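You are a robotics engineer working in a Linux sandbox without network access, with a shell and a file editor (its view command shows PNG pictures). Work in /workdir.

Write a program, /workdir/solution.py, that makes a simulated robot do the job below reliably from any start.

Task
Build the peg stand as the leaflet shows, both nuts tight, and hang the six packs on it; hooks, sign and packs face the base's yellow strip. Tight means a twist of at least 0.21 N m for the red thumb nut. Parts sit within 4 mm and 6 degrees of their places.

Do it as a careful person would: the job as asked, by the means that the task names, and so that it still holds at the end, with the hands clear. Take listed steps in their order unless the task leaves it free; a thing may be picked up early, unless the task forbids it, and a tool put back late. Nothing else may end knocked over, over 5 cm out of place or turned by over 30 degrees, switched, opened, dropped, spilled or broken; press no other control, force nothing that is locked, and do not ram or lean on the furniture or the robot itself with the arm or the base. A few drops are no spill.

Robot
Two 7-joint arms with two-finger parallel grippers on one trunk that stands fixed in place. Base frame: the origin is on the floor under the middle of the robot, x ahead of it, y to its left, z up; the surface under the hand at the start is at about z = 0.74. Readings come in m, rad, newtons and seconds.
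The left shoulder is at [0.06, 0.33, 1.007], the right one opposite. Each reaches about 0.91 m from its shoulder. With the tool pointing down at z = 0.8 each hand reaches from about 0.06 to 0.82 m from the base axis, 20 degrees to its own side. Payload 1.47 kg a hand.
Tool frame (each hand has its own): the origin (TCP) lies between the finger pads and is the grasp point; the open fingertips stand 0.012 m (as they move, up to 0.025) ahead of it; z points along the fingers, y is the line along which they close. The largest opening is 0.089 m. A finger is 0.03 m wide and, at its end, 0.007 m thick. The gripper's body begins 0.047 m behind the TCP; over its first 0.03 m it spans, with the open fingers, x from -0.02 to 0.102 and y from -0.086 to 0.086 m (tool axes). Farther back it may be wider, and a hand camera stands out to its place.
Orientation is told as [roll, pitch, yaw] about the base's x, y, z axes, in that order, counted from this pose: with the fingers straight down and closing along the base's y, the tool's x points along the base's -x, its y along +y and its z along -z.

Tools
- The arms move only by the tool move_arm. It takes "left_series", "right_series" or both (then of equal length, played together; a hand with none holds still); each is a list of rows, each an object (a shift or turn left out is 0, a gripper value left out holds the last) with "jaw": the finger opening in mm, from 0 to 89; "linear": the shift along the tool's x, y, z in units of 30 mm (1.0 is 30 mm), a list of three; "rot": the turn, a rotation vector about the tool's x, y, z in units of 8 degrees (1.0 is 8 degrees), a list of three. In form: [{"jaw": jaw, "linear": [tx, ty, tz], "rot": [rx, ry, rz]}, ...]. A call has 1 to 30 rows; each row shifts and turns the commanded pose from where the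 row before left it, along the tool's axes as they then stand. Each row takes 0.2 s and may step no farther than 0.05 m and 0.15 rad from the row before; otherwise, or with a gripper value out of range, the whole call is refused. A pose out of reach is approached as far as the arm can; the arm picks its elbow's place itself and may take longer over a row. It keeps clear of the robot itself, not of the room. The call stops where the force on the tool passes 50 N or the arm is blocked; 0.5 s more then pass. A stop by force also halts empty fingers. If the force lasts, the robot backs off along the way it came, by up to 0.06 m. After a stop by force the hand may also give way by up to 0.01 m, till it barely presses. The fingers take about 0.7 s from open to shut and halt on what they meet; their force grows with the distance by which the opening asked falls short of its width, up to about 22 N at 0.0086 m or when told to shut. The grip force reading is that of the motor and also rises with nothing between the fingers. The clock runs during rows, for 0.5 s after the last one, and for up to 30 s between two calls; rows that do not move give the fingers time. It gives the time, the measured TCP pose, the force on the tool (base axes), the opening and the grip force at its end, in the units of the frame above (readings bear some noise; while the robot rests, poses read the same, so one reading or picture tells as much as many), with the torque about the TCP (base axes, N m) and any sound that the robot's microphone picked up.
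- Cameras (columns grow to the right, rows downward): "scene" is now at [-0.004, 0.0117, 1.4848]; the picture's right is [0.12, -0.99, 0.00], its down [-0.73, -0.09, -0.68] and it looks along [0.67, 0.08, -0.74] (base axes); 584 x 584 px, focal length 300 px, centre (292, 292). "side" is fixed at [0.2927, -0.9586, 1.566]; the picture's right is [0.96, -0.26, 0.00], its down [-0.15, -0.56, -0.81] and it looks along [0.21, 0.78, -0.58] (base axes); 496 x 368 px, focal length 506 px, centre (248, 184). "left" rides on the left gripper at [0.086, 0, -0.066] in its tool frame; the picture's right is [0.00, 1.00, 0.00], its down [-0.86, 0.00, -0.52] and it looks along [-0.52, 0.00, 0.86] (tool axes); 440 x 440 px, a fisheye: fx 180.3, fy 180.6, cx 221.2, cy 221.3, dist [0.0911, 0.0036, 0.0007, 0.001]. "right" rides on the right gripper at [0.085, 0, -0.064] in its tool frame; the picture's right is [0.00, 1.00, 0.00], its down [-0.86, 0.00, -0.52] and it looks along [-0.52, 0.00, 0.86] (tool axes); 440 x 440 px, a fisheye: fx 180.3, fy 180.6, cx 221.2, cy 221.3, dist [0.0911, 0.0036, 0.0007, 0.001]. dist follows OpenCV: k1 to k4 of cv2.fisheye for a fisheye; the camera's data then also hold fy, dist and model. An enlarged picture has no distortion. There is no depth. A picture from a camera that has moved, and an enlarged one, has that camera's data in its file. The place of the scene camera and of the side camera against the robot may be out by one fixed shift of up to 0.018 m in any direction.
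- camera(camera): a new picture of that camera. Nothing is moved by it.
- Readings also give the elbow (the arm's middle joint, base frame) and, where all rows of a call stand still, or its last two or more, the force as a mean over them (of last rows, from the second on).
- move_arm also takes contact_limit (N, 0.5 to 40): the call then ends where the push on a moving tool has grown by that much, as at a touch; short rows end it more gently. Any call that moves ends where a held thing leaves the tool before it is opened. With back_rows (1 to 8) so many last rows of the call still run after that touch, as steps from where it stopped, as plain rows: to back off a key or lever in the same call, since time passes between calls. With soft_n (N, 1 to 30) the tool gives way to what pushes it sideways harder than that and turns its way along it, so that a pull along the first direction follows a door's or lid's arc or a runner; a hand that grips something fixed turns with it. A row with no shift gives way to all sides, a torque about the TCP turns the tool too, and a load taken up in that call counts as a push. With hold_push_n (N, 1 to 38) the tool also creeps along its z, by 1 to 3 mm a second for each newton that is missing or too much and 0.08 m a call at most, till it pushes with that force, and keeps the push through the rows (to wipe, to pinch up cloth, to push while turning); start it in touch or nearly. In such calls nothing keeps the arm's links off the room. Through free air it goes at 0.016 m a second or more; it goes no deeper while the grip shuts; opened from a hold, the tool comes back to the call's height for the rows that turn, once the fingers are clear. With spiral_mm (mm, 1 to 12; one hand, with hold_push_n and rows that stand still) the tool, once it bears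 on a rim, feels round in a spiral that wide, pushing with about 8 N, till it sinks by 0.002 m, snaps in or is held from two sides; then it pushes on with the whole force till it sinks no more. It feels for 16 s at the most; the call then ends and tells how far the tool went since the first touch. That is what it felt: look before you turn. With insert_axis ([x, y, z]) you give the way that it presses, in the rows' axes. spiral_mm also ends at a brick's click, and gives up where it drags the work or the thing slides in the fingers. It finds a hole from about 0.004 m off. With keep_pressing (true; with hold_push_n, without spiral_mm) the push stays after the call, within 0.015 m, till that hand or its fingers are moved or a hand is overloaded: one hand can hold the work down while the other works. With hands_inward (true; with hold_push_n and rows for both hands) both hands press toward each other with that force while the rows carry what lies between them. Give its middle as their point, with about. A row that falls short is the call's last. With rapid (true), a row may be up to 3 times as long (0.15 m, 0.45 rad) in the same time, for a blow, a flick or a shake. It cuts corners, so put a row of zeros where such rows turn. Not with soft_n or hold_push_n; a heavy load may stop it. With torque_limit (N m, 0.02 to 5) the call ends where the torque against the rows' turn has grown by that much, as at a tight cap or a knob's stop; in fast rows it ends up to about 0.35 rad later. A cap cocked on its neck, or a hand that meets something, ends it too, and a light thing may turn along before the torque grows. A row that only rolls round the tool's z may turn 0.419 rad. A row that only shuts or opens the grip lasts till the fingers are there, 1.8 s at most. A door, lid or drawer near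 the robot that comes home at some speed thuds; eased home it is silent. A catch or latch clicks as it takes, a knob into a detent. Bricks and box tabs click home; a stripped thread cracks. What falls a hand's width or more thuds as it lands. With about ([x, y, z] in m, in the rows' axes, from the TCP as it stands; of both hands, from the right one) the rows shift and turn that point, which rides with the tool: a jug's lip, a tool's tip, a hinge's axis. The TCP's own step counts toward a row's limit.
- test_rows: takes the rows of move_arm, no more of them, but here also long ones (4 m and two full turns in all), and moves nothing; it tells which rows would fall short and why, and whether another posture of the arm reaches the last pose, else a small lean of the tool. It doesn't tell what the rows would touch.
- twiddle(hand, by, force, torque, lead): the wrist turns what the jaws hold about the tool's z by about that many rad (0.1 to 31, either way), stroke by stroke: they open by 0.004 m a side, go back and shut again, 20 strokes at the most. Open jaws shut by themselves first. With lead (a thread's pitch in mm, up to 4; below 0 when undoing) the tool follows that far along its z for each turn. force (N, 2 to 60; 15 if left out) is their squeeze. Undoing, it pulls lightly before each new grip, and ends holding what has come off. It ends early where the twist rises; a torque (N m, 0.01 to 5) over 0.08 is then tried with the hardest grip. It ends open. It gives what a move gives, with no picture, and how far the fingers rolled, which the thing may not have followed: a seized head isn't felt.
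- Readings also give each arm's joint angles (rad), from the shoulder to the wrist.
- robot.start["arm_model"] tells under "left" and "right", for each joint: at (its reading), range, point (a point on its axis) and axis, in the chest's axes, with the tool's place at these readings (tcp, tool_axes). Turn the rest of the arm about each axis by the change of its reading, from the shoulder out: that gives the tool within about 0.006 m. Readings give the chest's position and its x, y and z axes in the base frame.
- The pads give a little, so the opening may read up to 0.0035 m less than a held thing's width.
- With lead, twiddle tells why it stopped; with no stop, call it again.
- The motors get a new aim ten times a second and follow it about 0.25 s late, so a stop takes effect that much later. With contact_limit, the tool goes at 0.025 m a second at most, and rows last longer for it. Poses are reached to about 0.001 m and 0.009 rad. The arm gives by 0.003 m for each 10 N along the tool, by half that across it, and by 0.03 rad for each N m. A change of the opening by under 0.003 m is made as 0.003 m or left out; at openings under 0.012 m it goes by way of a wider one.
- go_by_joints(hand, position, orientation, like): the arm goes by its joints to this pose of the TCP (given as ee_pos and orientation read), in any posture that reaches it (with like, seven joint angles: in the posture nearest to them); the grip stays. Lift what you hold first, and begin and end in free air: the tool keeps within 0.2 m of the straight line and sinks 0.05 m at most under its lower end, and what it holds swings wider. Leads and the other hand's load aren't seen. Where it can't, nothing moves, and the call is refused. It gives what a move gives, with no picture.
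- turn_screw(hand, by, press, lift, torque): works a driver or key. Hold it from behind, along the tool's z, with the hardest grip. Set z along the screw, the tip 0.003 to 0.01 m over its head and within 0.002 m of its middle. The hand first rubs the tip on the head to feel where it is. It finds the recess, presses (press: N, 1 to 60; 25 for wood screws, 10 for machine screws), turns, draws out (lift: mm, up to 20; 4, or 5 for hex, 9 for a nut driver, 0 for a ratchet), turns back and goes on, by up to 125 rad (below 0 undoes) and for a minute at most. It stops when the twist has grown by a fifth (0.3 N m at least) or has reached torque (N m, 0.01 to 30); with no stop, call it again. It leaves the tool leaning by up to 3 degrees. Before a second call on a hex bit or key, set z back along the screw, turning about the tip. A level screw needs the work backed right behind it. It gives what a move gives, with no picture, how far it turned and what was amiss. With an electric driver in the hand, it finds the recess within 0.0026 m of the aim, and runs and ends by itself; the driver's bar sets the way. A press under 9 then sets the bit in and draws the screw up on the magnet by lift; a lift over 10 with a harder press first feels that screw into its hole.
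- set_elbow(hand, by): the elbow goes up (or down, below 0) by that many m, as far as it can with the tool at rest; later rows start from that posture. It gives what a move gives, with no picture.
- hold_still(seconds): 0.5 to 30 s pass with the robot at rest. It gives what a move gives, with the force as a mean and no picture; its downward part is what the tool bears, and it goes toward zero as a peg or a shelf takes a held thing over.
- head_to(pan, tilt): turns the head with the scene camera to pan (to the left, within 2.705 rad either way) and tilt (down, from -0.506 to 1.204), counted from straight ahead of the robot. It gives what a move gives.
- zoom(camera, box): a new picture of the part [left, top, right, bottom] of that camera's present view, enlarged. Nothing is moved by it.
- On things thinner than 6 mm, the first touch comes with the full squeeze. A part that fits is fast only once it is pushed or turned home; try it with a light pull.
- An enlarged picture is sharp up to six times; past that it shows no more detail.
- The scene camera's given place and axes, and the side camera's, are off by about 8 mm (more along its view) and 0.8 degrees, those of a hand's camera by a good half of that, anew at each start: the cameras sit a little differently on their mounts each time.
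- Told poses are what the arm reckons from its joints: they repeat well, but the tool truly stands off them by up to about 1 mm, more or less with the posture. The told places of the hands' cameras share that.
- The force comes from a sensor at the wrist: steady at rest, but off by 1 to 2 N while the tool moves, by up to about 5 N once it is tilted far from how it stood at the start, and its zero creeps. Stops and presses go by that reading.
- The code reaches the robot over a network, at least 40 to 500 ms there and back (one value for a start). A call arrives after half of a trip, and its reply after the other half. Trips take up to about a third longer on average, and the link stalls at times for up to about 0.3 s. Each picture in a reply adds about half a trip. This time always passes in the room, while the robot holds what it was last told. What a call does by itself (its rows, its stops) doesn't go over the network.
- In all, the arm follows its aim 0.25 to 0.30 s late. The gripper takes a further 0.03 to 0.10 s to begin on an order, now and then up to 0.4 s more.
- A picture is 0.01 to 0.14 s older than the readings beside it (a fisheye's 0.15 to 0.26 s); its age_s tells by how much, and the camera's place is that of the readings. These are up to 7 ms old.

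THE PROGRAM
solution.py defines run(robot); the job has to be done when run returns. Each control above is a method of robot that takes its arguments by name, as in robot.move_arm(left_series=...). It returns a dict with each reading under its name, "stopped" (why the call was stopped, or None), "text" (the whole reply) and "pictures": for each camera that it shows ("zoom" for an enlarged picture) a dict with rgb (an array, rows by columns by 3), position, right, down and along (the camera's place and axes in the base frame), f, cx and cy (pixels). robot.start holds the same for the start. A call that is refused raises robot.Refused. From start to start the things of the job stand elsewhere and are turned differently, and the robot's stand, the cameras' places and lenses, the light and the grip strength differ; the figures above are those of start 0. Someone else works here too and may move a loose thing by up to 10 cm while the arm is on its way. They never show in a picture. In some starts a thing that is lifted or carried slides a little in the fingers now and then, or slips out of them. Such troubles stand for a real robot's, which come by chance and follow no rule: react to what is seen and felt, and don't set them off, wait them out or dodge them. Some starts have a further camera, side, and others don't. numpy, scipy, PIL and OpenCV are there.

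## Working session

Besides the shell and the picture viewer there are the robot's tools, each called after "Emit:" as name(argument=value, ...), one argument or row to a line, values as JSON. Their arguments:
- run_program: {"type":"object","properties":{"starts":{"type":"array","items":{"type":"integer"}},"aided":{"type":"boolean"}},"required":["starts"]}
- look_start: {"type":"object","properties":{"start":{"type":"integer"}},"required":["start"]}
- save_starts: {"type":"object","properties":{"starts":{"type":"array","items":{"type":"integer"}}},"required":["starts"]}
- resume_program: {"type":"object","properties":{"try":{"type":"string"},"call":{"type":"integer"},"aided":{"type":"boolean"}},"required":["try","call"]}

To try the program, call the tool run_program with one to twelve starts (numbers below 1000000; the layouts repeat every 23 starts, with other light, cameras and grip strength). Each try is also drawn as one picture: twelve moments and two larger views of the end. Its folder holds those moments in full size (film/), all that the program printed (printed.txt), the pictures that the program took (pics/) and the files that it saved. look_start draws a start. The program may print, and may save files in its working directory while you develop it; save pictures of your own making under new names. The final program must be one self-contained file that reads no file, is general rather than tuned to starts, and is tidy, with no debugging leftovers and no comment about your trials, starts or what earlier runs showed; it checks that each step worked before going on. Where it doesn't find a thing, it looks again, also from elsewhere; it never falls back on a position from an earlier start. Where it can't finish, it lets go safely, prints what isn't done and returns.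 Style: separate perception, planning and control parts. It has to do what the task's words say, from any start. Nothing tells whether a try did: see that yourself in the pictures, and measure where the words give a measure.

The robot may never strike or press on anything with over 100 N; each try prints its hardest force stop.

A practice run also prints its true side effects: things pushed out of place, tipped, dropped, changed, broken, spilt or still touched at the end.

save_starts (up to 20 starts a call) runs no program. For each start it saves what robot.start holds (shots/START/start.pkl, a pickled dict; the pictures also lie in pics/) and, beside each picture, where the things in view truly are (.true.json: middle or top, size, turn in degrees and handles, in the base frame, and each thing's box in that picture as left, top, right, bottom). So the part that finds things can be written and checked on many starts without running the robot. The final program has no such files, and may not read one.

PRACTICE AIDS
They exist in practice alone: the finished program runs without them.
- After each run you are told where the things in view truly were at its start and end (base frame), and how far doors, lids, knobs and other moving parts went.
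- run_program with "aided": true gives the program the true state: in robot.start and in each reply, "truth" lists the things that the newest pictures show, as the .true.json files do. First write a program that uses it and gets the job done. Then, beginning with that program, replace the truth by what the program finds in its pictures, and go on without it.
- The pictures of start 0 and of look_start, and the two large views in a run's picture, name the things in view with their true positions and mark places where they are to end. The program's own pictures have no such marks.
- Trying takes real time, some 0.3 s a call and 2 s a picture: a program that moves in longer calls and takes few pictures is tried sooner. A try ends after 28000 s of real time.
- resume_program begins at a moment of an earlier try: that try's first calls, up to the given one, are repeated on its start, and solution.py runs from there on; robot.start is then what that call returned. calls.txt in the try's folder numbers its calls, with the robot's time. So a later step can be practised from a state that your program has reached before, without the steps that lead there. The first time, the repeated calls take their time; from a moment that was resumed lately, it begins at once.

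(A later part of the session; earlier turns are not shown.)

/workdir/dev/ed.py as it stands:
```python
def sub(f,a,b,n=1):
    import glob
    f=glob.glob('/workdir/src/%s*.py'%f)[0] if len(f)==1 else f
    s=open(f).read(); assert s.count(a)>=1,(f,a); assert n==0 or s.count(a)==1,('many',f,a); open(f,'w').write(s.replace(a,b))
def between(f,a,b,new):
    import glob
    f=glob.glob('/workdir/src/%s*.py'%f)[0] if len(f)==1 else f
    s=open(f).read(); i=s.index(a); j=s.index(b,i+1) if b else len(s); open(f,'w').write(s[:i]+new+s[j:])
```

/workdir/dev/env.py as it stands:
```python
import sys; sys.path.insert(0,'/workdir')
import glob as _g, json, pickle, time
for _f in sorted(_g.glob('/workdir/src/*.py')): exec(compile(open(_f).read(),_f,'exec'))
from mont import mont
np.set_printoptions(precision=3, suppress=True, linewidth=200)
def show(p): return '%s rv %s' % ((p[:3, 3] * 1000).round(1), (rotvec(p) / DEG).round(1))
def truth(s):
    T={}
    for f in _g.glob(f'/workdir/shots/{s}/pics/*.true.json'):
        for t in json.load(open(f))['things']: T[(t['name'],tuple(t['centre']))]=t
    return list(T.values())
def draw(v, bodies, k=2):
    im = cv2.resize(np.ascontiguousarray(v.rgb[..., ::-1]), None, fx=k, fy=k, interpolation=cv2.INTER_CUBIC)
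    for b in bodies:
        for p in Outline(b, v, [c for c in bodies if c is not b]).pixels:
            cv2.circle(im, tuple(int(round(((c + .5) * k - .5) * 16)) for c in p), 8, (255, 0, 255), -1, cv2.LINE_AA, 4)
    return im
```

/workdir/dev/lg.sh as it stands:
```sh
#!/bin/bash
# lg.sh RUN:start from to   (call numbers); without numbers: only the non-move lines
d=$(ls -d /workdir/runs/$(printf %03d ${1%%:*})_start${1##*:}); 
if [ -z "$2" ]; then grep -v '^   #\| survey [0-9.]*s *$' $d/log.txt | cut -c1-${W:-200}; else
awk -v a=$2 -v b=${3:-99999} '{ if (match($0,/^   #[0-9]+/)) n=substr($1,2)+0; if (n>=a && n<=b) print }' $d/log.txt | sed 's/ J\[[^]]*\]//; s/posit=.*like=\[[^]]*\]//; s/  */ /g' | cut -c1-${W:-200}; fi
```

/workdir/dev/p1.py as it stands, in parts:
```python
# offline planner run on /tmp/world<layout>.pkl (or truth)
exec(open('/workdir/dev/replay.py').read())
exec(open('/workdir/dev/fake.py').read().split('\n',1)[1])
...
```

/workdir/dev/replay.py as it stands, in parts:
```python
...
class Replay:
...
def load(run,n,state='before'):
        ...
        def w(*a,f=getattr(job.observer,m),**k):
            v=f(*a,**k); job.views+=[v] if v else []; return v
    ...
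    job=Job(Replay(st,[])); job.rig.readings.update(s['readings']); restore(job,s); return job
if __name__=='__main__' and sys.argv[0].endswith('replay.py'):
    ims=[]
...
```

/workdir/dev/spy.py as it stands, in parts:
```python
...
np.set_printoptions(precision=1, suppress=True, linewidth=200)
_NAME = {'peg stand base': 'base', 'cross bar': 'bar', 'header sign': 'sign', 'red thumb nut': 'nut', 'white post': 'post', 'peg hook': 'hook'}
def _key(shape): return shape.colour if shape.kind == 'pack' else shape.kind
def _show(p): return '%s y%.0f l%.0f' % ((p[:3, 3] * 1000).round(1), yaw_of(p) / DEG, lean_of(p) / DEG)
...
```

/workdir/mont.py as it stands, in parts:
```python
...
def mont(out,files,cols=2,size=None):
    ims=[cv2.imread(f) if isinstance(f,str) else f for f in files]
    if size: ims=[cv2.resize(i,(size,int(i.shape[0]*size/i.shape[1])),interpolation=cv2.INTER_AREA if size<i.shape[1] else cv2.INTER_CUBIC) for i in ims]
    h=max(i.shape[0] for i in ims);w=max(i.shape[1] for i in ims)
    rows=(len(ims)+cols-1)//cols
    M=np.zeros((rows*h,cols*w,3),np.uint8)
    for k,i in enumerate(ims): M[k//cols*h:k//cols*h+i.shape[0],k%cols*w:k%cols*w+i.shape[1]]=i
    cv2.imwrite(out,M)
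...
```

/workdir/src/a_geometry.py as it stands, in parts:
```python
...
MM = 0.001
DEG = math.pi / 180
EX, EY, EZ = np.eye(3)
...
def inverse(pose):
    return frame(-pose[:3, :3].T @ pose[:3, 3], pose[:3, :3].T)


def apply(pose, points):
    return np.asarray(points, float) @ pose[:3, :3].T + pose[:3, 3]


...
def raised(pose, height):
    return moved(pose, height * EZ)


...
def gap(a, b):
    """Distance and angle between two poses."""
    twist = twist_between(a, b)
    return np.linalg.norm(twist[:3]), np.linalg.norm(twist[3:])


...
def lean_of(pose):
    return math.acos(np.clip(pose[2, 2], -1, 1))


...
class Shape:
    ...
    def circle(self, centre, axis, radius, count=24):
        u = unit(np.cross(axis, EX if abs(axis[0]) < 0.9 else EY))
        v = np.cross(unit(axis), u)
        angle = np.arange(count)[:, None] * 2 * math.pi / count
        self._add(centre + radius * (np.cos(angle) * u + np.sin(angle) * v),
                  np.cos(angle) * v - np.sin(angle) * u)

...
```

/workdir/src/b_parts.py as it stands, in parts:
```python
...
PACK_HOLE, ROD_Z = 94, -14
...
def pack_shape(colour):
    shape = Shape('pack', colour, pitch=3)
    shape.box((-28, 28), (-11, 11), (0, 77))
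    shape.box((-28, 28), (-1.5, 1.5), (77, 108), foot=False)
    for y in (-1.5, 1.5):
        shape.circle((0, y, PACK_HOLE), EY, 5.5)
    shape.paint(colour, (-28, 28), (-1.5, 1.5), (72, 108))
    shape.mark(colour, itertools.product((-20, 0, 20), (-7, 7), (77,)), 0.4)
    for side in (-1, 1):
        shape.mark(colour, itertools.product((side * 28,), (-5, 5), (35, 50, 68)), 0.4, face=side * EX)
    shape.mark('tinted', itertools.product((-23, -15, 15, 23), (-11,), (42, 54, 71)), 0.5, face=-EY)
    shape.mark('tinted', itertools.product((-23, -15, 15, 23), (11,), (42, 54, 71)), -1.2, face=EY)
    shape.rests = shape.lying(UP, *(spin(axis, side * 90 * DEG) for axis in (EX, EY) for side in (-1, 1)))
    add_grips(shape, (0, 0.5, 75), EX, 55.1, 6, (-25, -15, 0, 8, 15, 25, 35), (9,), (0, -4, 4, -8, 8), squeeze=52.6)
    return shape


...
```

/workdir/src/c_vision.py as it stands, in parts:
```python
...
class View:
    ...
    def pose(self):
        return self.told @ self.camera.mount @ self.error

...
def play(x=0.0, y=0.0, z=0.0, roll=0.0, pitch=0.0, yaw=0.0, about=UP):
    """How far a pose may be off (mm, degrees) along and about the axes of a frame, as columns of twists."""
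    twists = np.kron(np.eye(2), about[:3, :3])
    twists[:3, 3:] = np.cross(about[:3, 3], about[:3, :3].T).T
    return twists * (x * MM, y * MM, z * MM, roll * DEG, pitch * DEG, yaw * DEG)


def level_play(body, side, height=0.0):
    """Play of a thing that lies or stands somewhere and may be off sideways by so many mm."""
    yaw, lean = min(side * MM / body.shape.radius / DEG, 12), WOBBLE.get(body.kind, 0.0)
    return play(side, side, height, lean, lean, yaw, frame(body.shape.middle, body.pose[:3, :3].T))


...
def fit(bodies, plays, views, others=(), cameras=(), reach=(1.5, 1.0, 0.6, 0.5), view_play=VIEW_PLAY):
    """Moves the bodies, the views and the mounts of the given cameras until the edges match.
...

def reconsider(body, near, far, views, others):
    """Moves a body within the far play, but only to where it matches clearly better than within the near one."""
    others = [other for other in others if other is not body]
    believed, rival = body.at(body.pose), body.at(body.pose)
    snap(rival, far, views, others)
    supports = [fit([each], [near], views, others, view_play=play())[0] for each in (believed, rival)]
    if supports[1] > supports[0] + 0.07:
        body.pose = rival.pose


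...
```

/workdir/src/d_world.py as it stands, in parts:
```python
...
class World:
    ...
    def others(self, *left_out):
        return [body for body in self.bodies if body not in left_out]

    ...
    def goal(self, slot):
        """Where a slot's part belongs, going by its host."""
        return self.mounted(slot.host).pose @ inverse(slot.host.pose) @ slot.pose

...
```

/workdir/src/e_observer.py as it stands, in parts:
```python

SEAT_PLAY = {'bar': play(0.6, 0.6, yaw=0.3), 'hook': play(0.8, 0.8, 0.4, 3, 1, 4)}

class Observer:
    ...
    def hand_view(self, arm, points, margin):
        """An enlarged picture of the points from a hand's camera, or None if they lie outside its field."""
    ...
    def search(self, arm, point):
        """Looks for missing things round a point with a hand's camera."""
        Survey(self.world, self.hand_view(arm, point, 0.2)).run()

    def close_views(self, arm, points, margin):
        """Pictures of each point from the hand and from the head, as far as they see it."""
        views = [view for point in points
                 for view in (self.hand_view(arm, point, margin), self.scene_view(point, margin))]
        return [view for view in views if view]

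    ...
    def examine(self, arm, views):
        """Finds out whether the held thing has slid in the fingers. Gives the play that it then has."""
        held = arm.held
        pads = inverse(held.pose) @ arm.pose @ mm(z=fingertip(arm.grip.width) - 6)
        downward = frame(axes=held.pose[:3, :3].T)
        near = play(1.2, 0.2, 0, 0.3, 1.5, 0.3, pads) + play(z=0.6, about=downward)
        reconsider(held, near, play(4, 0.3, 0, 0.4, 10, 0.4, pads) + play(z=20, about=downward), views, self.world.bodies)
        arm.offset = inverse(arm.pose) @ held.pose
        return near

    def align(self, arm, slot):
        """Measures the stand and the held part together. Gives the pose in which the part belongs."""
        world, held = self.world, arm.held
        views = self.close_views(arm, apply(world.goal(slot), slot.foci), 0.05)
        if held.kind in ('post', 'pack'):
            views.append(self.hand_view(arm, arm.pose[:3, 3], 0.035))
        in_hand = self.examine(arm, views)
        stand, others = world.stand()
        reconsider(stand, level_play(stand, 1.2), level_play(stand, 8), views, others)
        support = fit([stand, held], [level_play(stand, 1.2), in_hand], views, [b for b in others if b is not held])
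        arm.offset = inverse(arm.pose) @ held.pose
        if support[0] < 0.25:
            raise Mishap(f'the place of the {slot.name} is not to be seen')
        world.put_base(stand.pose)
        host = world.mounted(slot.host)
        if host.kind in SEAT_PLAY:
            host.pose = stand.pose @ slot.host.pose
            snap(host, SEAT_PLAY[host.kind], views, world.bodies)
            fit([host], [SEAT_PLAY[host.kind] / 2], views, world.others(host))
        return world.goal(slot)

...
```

```bash
cd /workdir && W=150 dev/lg.sh 22:290 34 108 | grep -v "conta=[46]\|jaw" ; echo; grep -B7 -A12 "pack slipped" runs/022_start292/log.txt | sed 's/ J\[[^]]*\]//; s/  */ /g' | cut -c1-170; grep -h "slid" runs/022_*/log.txt | awk '{print}' | grep -o "slid[^]]*\]/[0-9]* *[a-z]*" | tr -d '[]' | awk '{s=$0; gsub(/slid/,"",s); split(s,a,/[ \/]+/); m=0; for(i in a) if (a[i]+0>m) m=a[i]+0; else if (-a[i]>m) m=-a[i]; if (m>4) print}'; cp runs/022_start290/film.png /tmp/a.png; python3 -c "
import cv2; im=cv2.imread('/tmp/a.png'); cv2.imwrite('/tmp/a.png',cv2.resize(im[600:,100:540],None,fx=2,fy=2))"
```

```text
 #34 59s R go_by_joints [ 467.2 -565.2 1067.4] y50 t0 F[ 0. -0.1 0.1] w88.7 
 o0034 calibrate 10.4s True nut e[-5. -0.6 5. ] a-8 t90/0
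== left post #34 59s cpu 15s
 HOP left post [551.6 299. 752. ] y-90 l0 -> [594.5 169.3 750. ] y-93 l0 final grip [ 0. 0. 141.2] y0 t0
 #37 75s L 9 [552.3 298.1 970.2] y-89 t0 F[ 0.3 0.1 -0.1] w38.0 
 o0037 inspect 0.1s post e[-0.7 -0.1 0.1] a0 t1/0
 #40 76s L 1 [553.6 297.8 970.3] y-90 t1 F[ 0.6 0.1 -0.2] w38.0 
 #44 84s L 4 [553.1 297.6 927.1] y-90 t1 F[ 0.4 0.4 -0.9] w16.0 
 #46 87s L 8 [594.5 169.1 947. ] y-93 t0 F[ 0.2 -0.3 -0.6] w16.0 
 o0047 align 0.3s slid[ 1. -0.2 -1.8]/1 post e[-0.5 -1.2 0.7] a0 t1/1; base e[ 0.4 -0.8 -0. ] a0 t0/0
 #57 100s L 8 [595.7 167.2 970.1] y-93 t1 F[ 0.2 0.1 -0.1] w38.0 
 o0057 confirm 0.1s True post e[-0.7 0.1 1. ] a1 t0/0
 #61 106s L 15 [ 467.4 564.7 1066.8] y-46 t0 F[0.1 0.1 0.2] w38.0 
 o0061 survey 0.8s nut e[-5. -0.6 5. ] a-8 t90/0
== right post #63 106s cpu 18s
 HOP left post [551. 389.3 752. ] y89 l0 -> [581.8 -90.7 750. ] y87 l0 final grip [ 2.3 0. 141. ] y0 t10
 #66 116s L 30 [552.4 397.7 970.2] y89 t9 F[ 0.1 -0.1 -0.2] w38.0 
 o0066 inspect 0.1s post e[0.6 1. 0.7] a-0 t2/0
 #69 118s L 1 [553.6 396.7 971.4] y90 t9 F[0.2 0.1 0. ] w38.0 
 #75 128s L 4 [553.2 390.5 928. ] y90 t9 F[ 0. -0.1 -0.6] w16.0 
 #77 134s L 23 [580.2 -88.4 945. ] y87 t10 F[ 0.1 0.4 -0.6] w16.0 
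 o0078 align 0.5s slid[-0.3 -0.2 0.1]/1 post e[-0.5 0.1 -0.1] a-0 t1/1; base e[-0.6 -1. -0. ] a0 t0/0
 #88 149s L 8 [581.5 -82.5 968. ] y87 t9 F[0.4 0.1 0.1] w38.0 
 o0088 confirm 0.1s True post e[-0.1 -0.5 1.4] a0 t0/0
 #92 155s L 21 [ 468.9 565.4 1068.5] y153 t0 F[0.6 0.1 0. ] w38.0 
 o0092 survey 0.9s nut e[-5. -0.6 5. ] a-8 t90/0
== cross bar #94 155s cpu 19s
 HOP left bar [367.4 -9.6 740. ] y79 l0 -> [587.3 39.1 895. ] y87 l0 final grip [ 0. 0. 26.8] y0 t0
 #97 163s L 21 [367.8 -9. 791.1] y79 t0 F[-0.3 0.5 -0.2] w41.2 
 o0097 inspect 0.1s bar e[ 0.6 1.3 -0.2] a0 t0/0
 #100 164s L 1 [367.6 -7.1 793.5] y79 t0 F[0. 0. 0.1] w41.2 
 #106 172s L 4 [367.2 -6.1 801.3] y80 t0 F[ 0.2 -0.1 -1.4] w25.2 
 #108 174s L 18 [367. -6.2 885.8] y80 t0 F[ 0.3 -0.1 -0.4] w0.0 row 4: the held thing left the tool 
cross bar: the bar slipped

 o0421 inspect 0.1s pink e[-0.1 0.3 -0.1] a-0 t0/0
 #424 879s R 1 [ 502. -342.3 886.9] y5 t0 F[ 0.6 0.7 -1. ] w67.2 
 #425 882s R 11 conta=6 [ 502.4 -342.3 831.4] y5 t0 F[ 0.3 0.9 -0.8] w66.8 
 #426 883s R 1 conta=6 [ 502.2 -341.8 832.5] y5 t0 F[ 0.7 0.5 -0.8] w67.2 
 #427 884s R 1 jaw53 [ 502.3 -341.9 832.6] y5 t0 F[ 0.7 0.5 -0.7] w55.5 
 #428 885s R 4 [ 502.1 -342. 867.5] y5 t0 F[ 0.6 0.4 -1.3] w55.5 
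 #430 891s R 25 [411.8 47.6 899.6] y-11 t0 F[ 0.6 0.9 -0.9] w53.2 row 21: the held thing left the tool 
front pink pack: the pack slipped
 #431 892s R 1 jaw67 [411.7 47.7 899.6] y-11 t0 F[ 0.2 0.8 -0.8] w66.8 
 #433 895s R 15 [ 466.1 -566. 1067.5] y-90 t0 F[ 0.1 0.9 -1.1] w66.8 
 #434 898s R go_by_joints posit=[0.4661, -0.566, 1.0675] orien=[-0.004, 0.005, -1.567] like=[-0.527558841214586, 0.0, 0.0, 1.8, 0.0, 1.4, -2.102161494838546] [ 465.8 -566
 o0434 survey 0.9s 
== front pink pack #436 898s cpu 43s
 HOP right pink [370.4 23.3 740. ] y-91 l0 -> [545.7 21.7 800. ] y-107 l0 final grip [ 0. -3.5 88.1] y90 t0
 #437 900s R 1 jaw67 [ 465.7 -566.3 1067.6] y-90 t0 F[ 0.3 0.5 -1. ] w67.2 
 #439 904s R 15 [368.3 24.2 883.5] y-2 t1 F[ 0.4 0.6 -1.1] w67.2 
 o0439 inspect 0.1s pink e[-0.8 1.3 -0.4] a-0 t0/0
 #442 905s R 1 [365.7 22.8 881.7] y-2 t0 F[ 0.1 0.4 -0.9] w66.8 
 #443 908s R 11 conta=6 [364.8 24.2 828.4] y-2 t0 F[-0.1 0.5 -0.4] w67.2 
 #444 908s R 1 conta=6 [365.1 22.9 827. ] y-2 t0 F[ 0.3 0.4 -0.7] w66.8 
slid-2.  -0.1 -0.5/5  hook
slid 4.6  0.3 -2. /5  hook
slid 3.6 -0.8 -0.6/6  hook
slid-0.8  0.2  0.8/5  green
slid 3.3  0.1 -6.4/9  blue
slid 3.6 -0.1 -0.4/5  hook
slid-0.7 -0.3  7.4/4  green
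slid-2.4 -0.1  5.6/0  pink
slid-1.8 -0.1  5.6/0  pink
slid-1.7 -0.  -0.2/7  hook
slid-3.4  0.2  1.1/10  hook
```

```bash
cd /workdir && python3 dev/replay.py 22:290 111 && python3 - <<'E'
exec(open('/workdir/dev/replay.py').read().replace("__name__=='__main__'","False"))
j=load('22:290',111,'after'); print([(t['name'],t['centre'],t['yaw'],t['tilt']) for t in j.rec['truth'] if t['name'] in('cross bar','header sign')]); print([(b.kind,_show(b.pose)) for b in j.world.bodies if b.kind in('bar','sign')])
E
```

```text
survey <class 'NoneType'>
[]
[('sign', '[434.8  68.7 740. ] y-90 l0'), ('bar', '[399.7 -17.1 740. ] y84 l0')]
```

View /tmp/a.png

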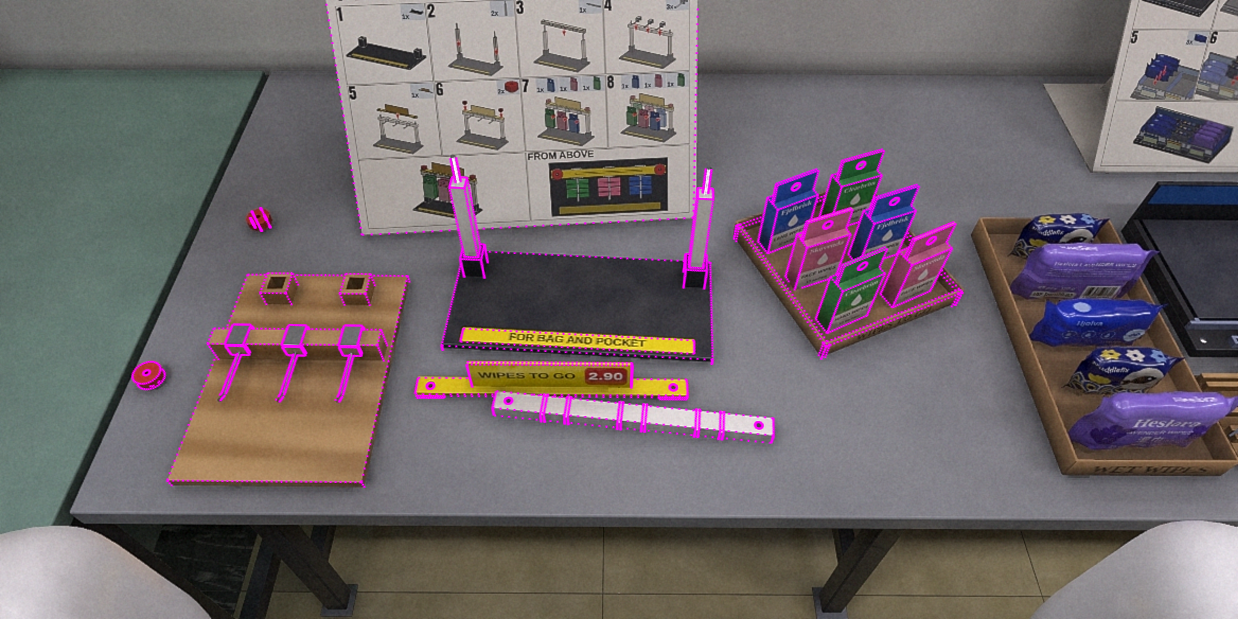

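```bash
cd /workdir && grep -B9 -A3 "hand was stopped" runs/022_start276/log.txt | sed 's/ J\[[^]]*\]//; s/  */ /g' | cut -c1-150; grep -m1 -B12 "does not sit" runs/022_start281/log.txt | sed 's/ J\[[^]]*\]//; s/  */ /g' | cut -c1-170; grep -m1 -B1 "not to be seen" runs/022_start293/log.txt | cut -c1-200;  cat > dev/mv.py <<'E'
# mv.py RUN:start/n ...  -> small montage of the views of these observer calls
exec(open('/workdir/dev/replay.py').read().replace("__name__=='__main__'","False"))
ims=[]
for a in sys.argv[1:]:
    run,n=a.split('/'); job=load(run,int(n))
    try: out=job.redo(); print(a,job.rec['method'],out if isinstance(out,(bool,np.bool_)) else '')
    except Mishap as m: print(a,'mishap',m)
    ims+=[draw(v,job.world.bodies,440/v.size[1]) for v in job.views]
mont('/tmp/a.png',ims,3 if ims[0].shape[1]<700 else 1)
E
```

```text
 #282 537s L 13 [ 464.9 565.3 1067.4] y166 t0 F[ 0. -0.3 -0.4] w41.1 
 o0282 survey 0.6s 
== right nut #284 537s cpu 33s
 HOP left nut [595.7 280.1 740. ] y91 l2 -> [465. 0. 740.] y90 l0 relay grip [ 0. 0. 28.] y0 t0
 #285 544s L 1 jaw42 [ 465.1 564.8 1067. ] y166 t0 F[-0.1 -0.4 -0.5] w41.1 
 #287 548s L 10 [594.1 280.4 793.4] y91 t2 F[ 0.4 -0.3 -0.3] w41.1 
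 o0287 inspect 0.3s nut e[-0.1 1. 0.4] a7 t2/0
 #290 549s L 1 [593.3 279.2 793.3] y91 t0 F[ 0.5 0. -0.1] w41.1 
 #291 551s L 5 conta=6 [594.4 281.2 776. ] y91 t0 F[ 0.3 -0.3 -0.2] w41.1 row 5: TOUCH 
right nut: the left hand was stopped
 #292 554s L 6 conta=10 [593.5 280.3 805.2] y91 t0 F[ 0.4 0. -0.2] w41.1 
 #293 556s L 7 conta=10 [594.2 279.4 834.7] y91 t0 F[ 0.2 -0.1 -0.1] w41.1 
 #294 558s L 7 conta=10 [593.8 279.7 864.8] y91 t0 F[ 0.1 0.1 -0.3] w41.1 
 #366 831s L 4 [ 433.7 -238.8 867.3] y2 t14 F[ 0.7 -0.2 -0.1] w55.2 
 #368 842s L 30 [630.5 65.4 880.9] y156 t11 F[ 0.9 -0.1 -0.4] w55.2 
 #369 843s L 2 [606.9 86. 873.8] y167 t15 F[ 1.1 -0.1 -0.3] w55.2 
 o0369 align 0.7s slid[ 3.7 -0.3 -2.5]/3 blue e[ 3.9 -0.6 0.5] a-0 t3/1; hook e[2.4 0.6 2.3] a-0 t4/2
 #373 846s L 4 [592.6 88.4 901.5] y169 t13 F[ 0.8 -0.1 -0.9] w55.2 
 #374 849s L 13 conta=3 [571.3 92.5 894.7] y169 t13 F[ 1. -0.1 -0.3] w55.2 
 #375 851s L 8 conta=3 [535.4 100.8 891.8] y169 t13 F[ 1. -0.1 -0.4] w55.2 
 #376 852s L 1 conta=3 [535.7 99.7 891.8] y169 t13 F[ 0.9 0. -0.4] w55.2 
 #377 853s L 3 conta=3 [535.9 99.9 888.7] y169 t14 F[ 0.4 -0.3 2.3] w55.2 
 #378 854s L 1 jaw67 [535.8 100. 887.2] y169 t14 F[ 0.7 -0.5 0. ] w66.7 
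 #379 856s L 6 [542.3 98.8 944.2] y169 t14 F[ 0.7 0.1 -0.3] w66.7 
 o0379 confirm 0.2s False blue e[0.7 0.8 0.7] a-1 t1/1
rear blue pack: the rear blue pack does not sit in its place
 o0451 align 0.2s MISHAP  pink e[ 1.3 -0.3  0.3] a-0 t2/2; hook e[-0.5 -0.6  0.6] a0 t2/2
front pink pack: the place of the front pink pack is not to be seen
```

```bash
cd /workdir && python3 dev/mv.py 22:281/369 22:293/451
```

```text
22:281/369 align 
22:293/451 mishap the place of the front pink pack is not to be seen
```

View /tmp/a.png

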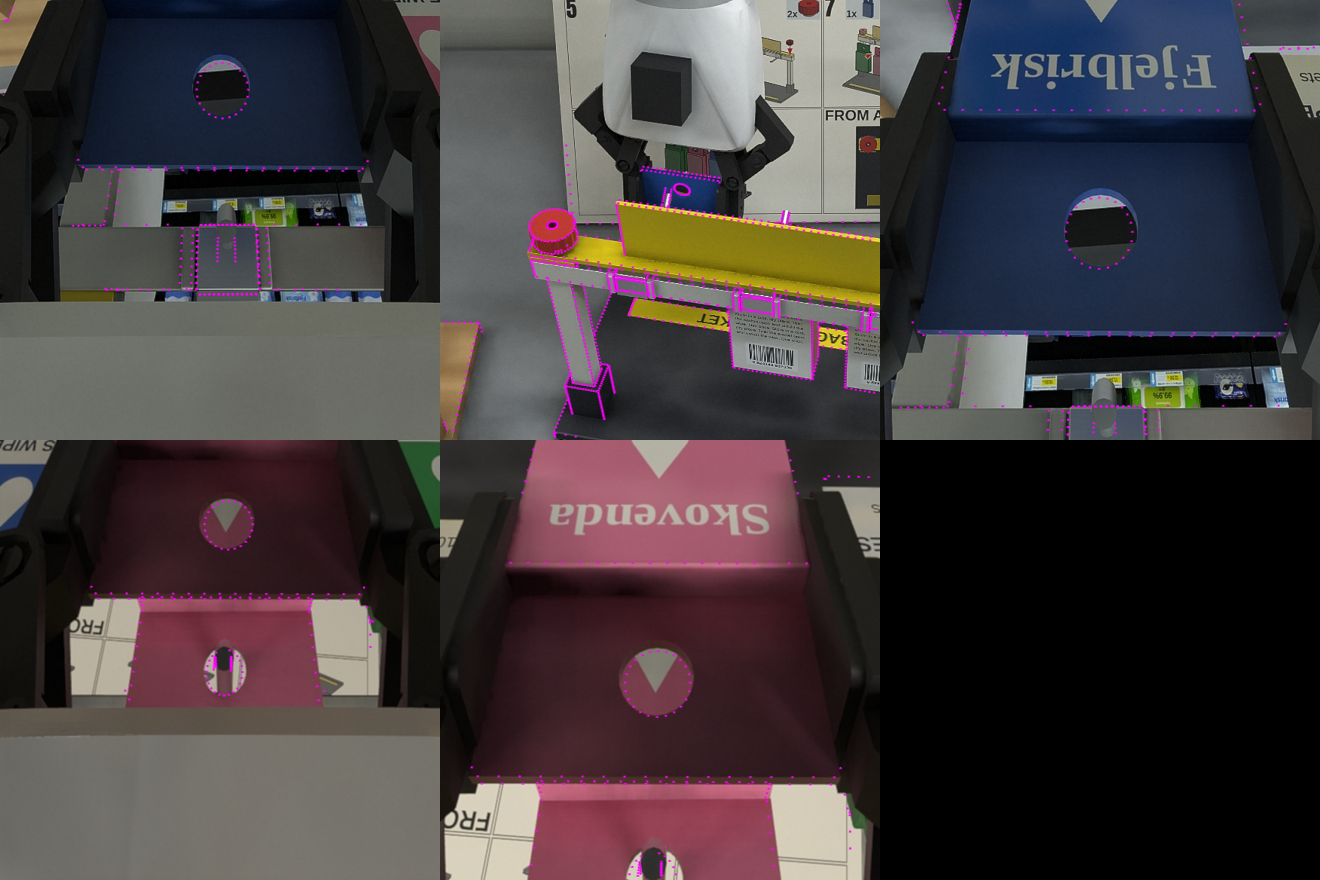

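```bash
cd /workdir && cat > dev/stats.py <<'E'
import sys,glob,re,collections
for run in sys.argv[1:]:
    c=collections.defaultdict(collections.Counter); rolls=[]
    for f in sorted(glob.glob('/workdir/runs/%03d_*/log.txt'%int(run))):
        kind=None; tot=0
        for l in open(f):
            if l.startswith(' HOP'): kind=l.split()[2]; kind='pack' if kind in('green','pink','blue') else kind; kind+='-relay' if 'relay' in l else ''; c[kind]['hops']+=1; tot=0
            elif ' align ' in l: c[kind]['align']+=1
            elif 'spira' in l: c[kind]['spiral']+=1
            elif 'test_rows' in l: c[kind]['testfail']+=1
            elif 'left the tool' in l: c[kind]['left']+=1
            if 'rolled=' in l:
                tot+=float(re.search(r'rolled=([-\d.]+)',l).group(1))
                if 'torque asked' in l: rolls.append(round(tot,1))
            m=re.search(r'(sound|hear)\S*=(.*)',l)
            if m: c[kind][m.group(2)[:30]]+=1
    for k,v in c.items(): print(k,dict(v))
    print(rolls)
E
python3 dev/stats.py 22; grep -h "spira" runs/022_*/log.txt | sed 's/.* w\([0-9.]*\) J\[[^]]*\]/w\1/; s/row 6: it sank.*sides/SANK/; s/  */ /g' | tr '\n' ';'; echo; grep -h "confirm" runs/022_*/log.txt | awk '{print $5}' | sort | uniq -c | tr '\n' ' '; cat > /tmp/e.py <<'E'
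import sys,glob,re,collections,numpy as np
d=collections.defaultdict(list)
for f in glob.glob('/workdir/runs/%03d_*/log.txt'%int(sys.argv[1])):
    for l in open(f):
        m=re.match(r' o\d+ (inspect|align|confirm)',l)
        if m:
            for i,(k,e,a) in enumerate(re.findall(r'(\w+) e\[([^]]*)\] a(-?\d+)',l)):
                d[m.group(1)+('-host' if i else ''),'pack' if k in('green','pink','blue') else k].append([*map(float,e.split()),float(a)])
np.set_printoptions(precision=1,suppress=True)
for k,v in sorted(d.items()): v=np.array(v); print(k,len(v),'med',np.median(v,0),'max',np.abs(v).max(0))
E
cp /tmp/e.py dev/errs.py; echo; python3 dev/errs.py 22
```

```text
post {'hops': 12, 'align': 12}
bar {'hops': 6, 'align': 5, 'left': 1}
hook {'hops': 15, 'align': 15, 'spiral': 4}
sign {'hops': 5, 'align': 5}
nut {'hops': 10, 'align': 10}
nut-relay {'hops': 3}
pack {'hops': 36, 'align': 36, 'testfail': 1, 'left': 2}
[38.0, 37.8, 37.9, 37.9, 38.1, 38.1, 37.8, 37.7, 37.9, 38.1]
w26.4 first touch=[-0.0023, -0.0009, -0.0033];w26.4 first touch=[0.0036, 0.0043, -0.0035];w26.4 first touch=[0.0045, 0.001, -0.0024];w26.7 SANK first touch=[-0.0034, 0.001, -0.0168];
      5 bar       8 blue       9 green      15 hook      10 nut       7 pink      12 post       5 sign 
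('align', 'bar') 5 med [-0.2  0.4  0.2  0. ] max [0.4 0.5 0.5 0. ]
('align', 'hook') 15 med [-0.3  0.3  0.4  0. ] max [1.3 2.2 1.8 1. ]
('align', 'nut') 10 med [-0.1  0.6  0.9  3.5] max [ 1.   2.1  2.1 11. ]
('align', 'pack') 36 med [ 0.9 -0.1  0.2  0. ] max [75.4  3.2  6.6  1. ]
('align', 'post') 12 med [-0.2  0.3  0.6  0. ] max [0.7 1.2 1.6 1. ]
('align', 'sign') 5 med [0.2 0.4 0.5 0. ] max [1.  1.1 1.4 0. ]
('align-host', 'bar') 15 med [0.3 0.2 0.  0. ] max [0.9 1.  0.  1. ]
('align-host', 'base') 32 med [-0.2  0.2  0.   0. ] max [1.1 1.  0.  1. ]
('align-host', 'hook') 36 med [-1.6 -0.2  0.6  0. ] max [8.7 3.4 2.5 5. ]
('confirm', 'bar') 5 med [0.3 0.5 0.6 0. ] max [0.8 1.7 0.7 0. ]
('confirm', 'hook') 15 med [-0.3  0.5  0.6  0. ] max [2.  2.8 2.1 1. ]
('confirm', 'nut') 10 med [0.6 0.1 1.2 0. ] max [ 0.8  1.5  2.6 10. ]
('confirm', 'pack') 24 med [0.3 0.1 0.2 0. ] max [6.8 2.4 2.3 3. ]
('confirm', 'post') 12 med [ 0.   0.5  0.9 -0.5] max [1.  1.4 1.4 2. ]
('confirm', 'sign') 5 med [0.  0.2 0.9 0. ] max [1.2 1.1 1.5 1. ]
('inspect', 'bar') 6 med [0.6 0.7 0.1 0. ] max [1.2 2.1 0.5 1. ]
('inspect', 'base') 4 med [-0.6 -0.2  0.2 -0.5] max [2.2 0.7 0.5 1. ]
('inspect', 'hook') 15 med [-0.6  0.   0.3 -2. ] max [1.6 1.3 1.  4. ]
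('inspect', 'nut') 13 med [-0.4  0.4  0.7  3. ] max [ 1.4  2.6  2.6 11. ]
('inspect', 'pack') 36 med [0.5 0.1 0.  0. ] max [2.4 1.5 0.7 4. ]
('inspect', 'post') 12 med [0.1 0.1 0.6 0. ] max [1.3 1.1 0.7 1. ]
('inspect', 'sign') 5 med [0.2 0.7 0.6 0. ] max [2.1 1.3 0.9 0. ]
```

```bash
cd /workdir && grep -h -B5 "spira" runs/022_*/log.txt | sed 's/ J\[[^]]*\]//; s/  */ /g' | cut -c1-130 | grep -v "conta=4 .*w2[0-9.]* $" | head -14; grep "align.*\(green\|pink\|blue\)\|confirm.*\(green\|pink\|blue\)" runs/022_start2{76,80,92,93}/log.txt | sed 's/runs.022_start//; s/.log.txt://; s/ [0-9.]*s / /; s/  */ /g' | awk '{ n=split($0,a,/e\[/); bad=0; for(i=2;i<=n;i++){split(a[i],b," "); for(j=1;j<=3;j++) if (b[j]+0>3.2||b[j]+0<-3.2) bad=1}; if(bad) print}' | cut -c1-140
```

```text
 o0135 align 0.6s slid[ 4.6 0.3 -2. ]/5 hook e[-0.1 0.8 0.9] a-0 t5/1; bar e[-0.5 0.3 -0. ] a-0 t0/0
 #141 206s L 4 conta=4 [595.2 112.1 931.7] y-92 t5 F[-0.1 0.3 0.3] w26.4 row 4: TOUCH 
 #142 223s L 6 hold_=10 spira=4 [593.2 110.8 928.4] y-92 t5 F[ 0.1 -0.1 7.7] w26.4 first touch=[-0.0023, -0.0009, -0.0033]
--
 o0191 align 0.5s slid[ 3.6 -0.8 -0.6]/6 hook e[-0.6 0.3 0.1] a-0 t6/1; bar e[ 0.8 -0.1 -0. ] a-1 t0/0
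 #196 288s L 5 conta=4 [588.4 -48.8 931.9] y-93 t6 F[-0.7 -0.3 0.6] w26.8 row 4: TOUCH 
 #197 306s L 6 hold_=10 spira=4 [592.7 -44.6 928.6] y-92 t5 F[-1.3 -3.7 5.6] w26.4 first touch=[0.0036, 0.0043, -0.0035]
--
 #167 224s L 5 conta=4 [595.2 1.5 931.9] y-107 t5 F[0.1 0.1 0.5] w26.8 row 3: TOUCH 
 #168 242s L 6 hold_=10 spira=4 [600.3 2.1 929.5] y-107 t5 F[-4.8 5.9 8. ] w26.4 first touch=[0.0045, 0.001, -0.0024]
--
 #186 306s L 21 [659.8 -71.2 964.5] y93 t30 F[ 0.1 0.4 -0.6] w26.7 
 o0187 align 0.6s slid[-1.7 -0. -0.2]/7 hook e[-0.1 -0.4 -0.1] a-0 t7/3; bar e[ 0.9 -0.2 -0. ] a0 t0/0
 #191 311s L 4 conta=4 [659.8 -72.6 943.1] y93 t23 F[0.2 0.6 0.6] w26.7 row 3: TOUCH 
276 o0389 align slid[-0.4 0. 1. ]/2 pink e[-1.4 0.1 0. ] a0 t3/1; hook e[-3.3 -0.6 0.4] a-0 t1/2
276 o0424 align slid[-0.8 0.1 0.8]/1 blue e[-0.7 -0.6 -0.5] a-1 t2/1; hook e[-3.9 1.7 1.2] a-4 t2/2
276 o0480 align MISHAP pink e[ 0.3 -0.6 0.3] a-0 t1/1; hook e[-3.4 -1. 0.4] a-1 t1/2
276 o0502 align MISHAP pink e[-4.3 -0.1 0.2] a0 t9/2; hook e[-3.4 -1. 0.4] a-1 t1/2
280 o0362 align slid[-1.3 -0.1 0.5]/2 pink e[0.2 0.5 0.5] a1 t2/0; hook e[-3.3 -1.4 1.5] a-1 t3/1
280 o0421 align slid[-0.4 -0.1 0.3]/0 green e[ 0.9 -0.2 -0.2] a0 t5/5; hook e[-8.7 -0.8 0. ] a-2 t1/2
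280 o0488 align MISHAP pink e[-75.4 3.2 6.6] a1 t12/1; hook e[-1.6 -0.2 1.5] a-1 t3/2
292 o0367 align slid[-1.9 0.1 0.5]/1 blue e[ 0.8 -0.2 0.1] a0 t1/1; hook e[-1.9 3.4 -0.2] a-5 t0/1
292 o0404 align slid[-0.7 -0.3 7.4]/4 green e[ 0.4 -0.1 -0.5] a0 t3/1; hook e[-3.8 0.8 -1. ] a-1 t1/2
293 o0359 align slid[-0.2 -0.1 -0.9]/1 pink e[2.5 0.2 1.3] a-0 t1/1; hook e[-5.1 -0.1 0.6] a0 t2/1
293 o0392 align slid[ 0.1 -0.2 0.1]/0 blue e[1.5 0.7 0.8] a1 t1/0; hook e[-6.1 -0. 0. ] a1 t0/1
293 o0423 align slid[-0.5 -0.3 0.2]/0 green e[ 1.7 -0.2 0.3] a0 t3/3; hook e[ 5.5 -0.1 1.2] a0 t3/2
```

```bash
cd /workdir && python3 - <<'E'
exec(open('dev/ed.py').read())
sub('b',"""    for y in (-1.5, 1.5):
        shape.circle((0, y, PACK_HOLE), EY, 5.5)
""","")
sub('c',"""def reconsider(body, near, far, views, others):""","""def reconsider(body, near, far, views, others, margin):""")
sub('c',"supports[0] + 0.07","supports[0] + margin")
sub('e',"""        near = play(1.2, 0.2, 0, 0.3, 1.5, 0.3, pads) + play(z=0.6, about=downward)
        reconsider(held, near, play(4, 0.3, 0, 0.4, 10, 0.4, pads) + play(z=20, about=downward), views, self.world.bodies)
""","""        shift, pivot = IN_HAND[held.kind]
        near = play(shift, 0.15, 0, 0.2, pivot, 0.2, pads) + play(z=shift / 2, about=downward)
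        far = play(3, 0.3, 0, 0.4, 6, 0.4, pads) + play(z=20, about=downward)
        reconsider(held, near, far, views, self.world.bodies, MARG)
""")
sub('e',"level_play(stand, 8), views, others)","level_play(stand, 8), views, others, 0.15)")
sub('e',"SEAT_PLAY = {","MARG = 0.12\nIN_HAND = {'post': (0.8, 0.7), 'bar': (1.2, 1.0), 'sign': (1.2, 1.0), 'hook': (0.4, 0.3), 'nut': (0.2, 0.5), 'pack': (0.2, 0.3)}\nSEAT_PLAY = {")
E
cat > dev/t5.py <<'E'
# in-hand estimate on recorded aligns, with simulated slides
exec(open('/workdir/dev/replay.py').read().replace("__name__=='__main__'","False"))
res=collections.defaultdict(list)
for d in sorted(_g.glob('/workdir/runs/022_*')):
    run='22:'+d.split('start')[1]
    for f in sorted(_g.glob(d+'/o*_align.pkl')):
        n=int(f.split('/o')[-1][:4]); job=load(run,n); w=job.world; arm,slot=job.args; h=arm.held
        if gap(inverse(arm.offset),arm.grip.pose)[0]>1e-4: continue
        ts=[t for t in job.rec['truth'] if _NAME.get(t['name'],t['name'].split()[0])==_key(h.shape)]
        if not ts: continue
        t=min(ts,key=lambda t:np.linalg.norm(h.middle-t['centre']))
        if np.linalg.norm(h.middle-t['centre'])>.03: continue
        views=job.observer.close_views(arm,apply(w.goal(slot),slot.foci),0.05)
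        if h.kind in('post','pack'): views.append(job.observer.hand_view(arm,arm.pose[:3,3],.035))
        p0=h.pose.copy(); row=[np.linalg.norm(h.middle-t['centre'])*1e3]
        for dz in (0,4,8,14):
            h.pose=raised(p0,dz*MM); near=job.observer.examine(arm,views); fit([h],[near],views,w.others(h))
            row.append(np.linalg.norm(h.middle-t['centre'])*1e3)
            if dz==0: row.append(abs(lean_of(h.pose)/DEG-t['tilt']))
        res[h.kind].append(row)
np.set_printoptions(precision=1)
for k,v in res.items(): v=np.array(v); print(k,len(v),'prior,fit,lean,s4,s8,s14 med',np.median(v,0),'p85',np.percentile(v,85,axis=0),'max',v.max(0))
E
time python3 dev/t5.py
```

```text
post 12 prior,fit,lean,s4,s8,s14 med [0.7 0.8 0.2 1.7 4.7 1. ] p85 [1.9 1.5 0.4 4.7 8.6 2. ] max [ 2.1  2.   0.5  5.6  9.7 14.4]
bar 5 prior,fit,lean,s4,s8,s14 med [1.2 0.5 0.3 0.5 0.5 0.5] p85 [1.7 0.6 0.3 0.6 3.4 5.9] max [ 2.3  0.6  0.4  0.6  7.4 13.7]
hook 15 prior,fit,lean,s4,s8,s14 med [1.3 1.  1.2 1.2 1.1 1.2] p85 [2.1 2.  2.4 2.  1.9 1.7] max [2.3 2.2 2.9 3.3 3.  1.9]
sign 5 prior,fit,lean,s4,s8,s14 med [1.4 1.2 0.4 1.1 1.1 1.1] p85 [2.5 1.6 0.4 1.5 1.5 1.5] max [3.2 1.7 0.4 1.8 1.9 1.9]
nut 10 prior,fit,lean,s4,s8,s14 med [1.8 1.8 0.2 1.3 1.6 1.4] p85 [2.8 2.8 0.4 1.7 2.3 1.7] max [3.8 3.7 0.8 2.1 2.8 2. ]
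pack 33 prior,fit,lean,s4,s8,s14 med [1.2 1.3 0.6 1.9 1.6 1.7] p85 [2.3 2.5 3.7 2.8 3.2 4. ] max [ 9.4 11.7 22.5 16.5 16.5 16.5]
real	0m27.882s
user	0m54.698s
sys	0m0.348s
```

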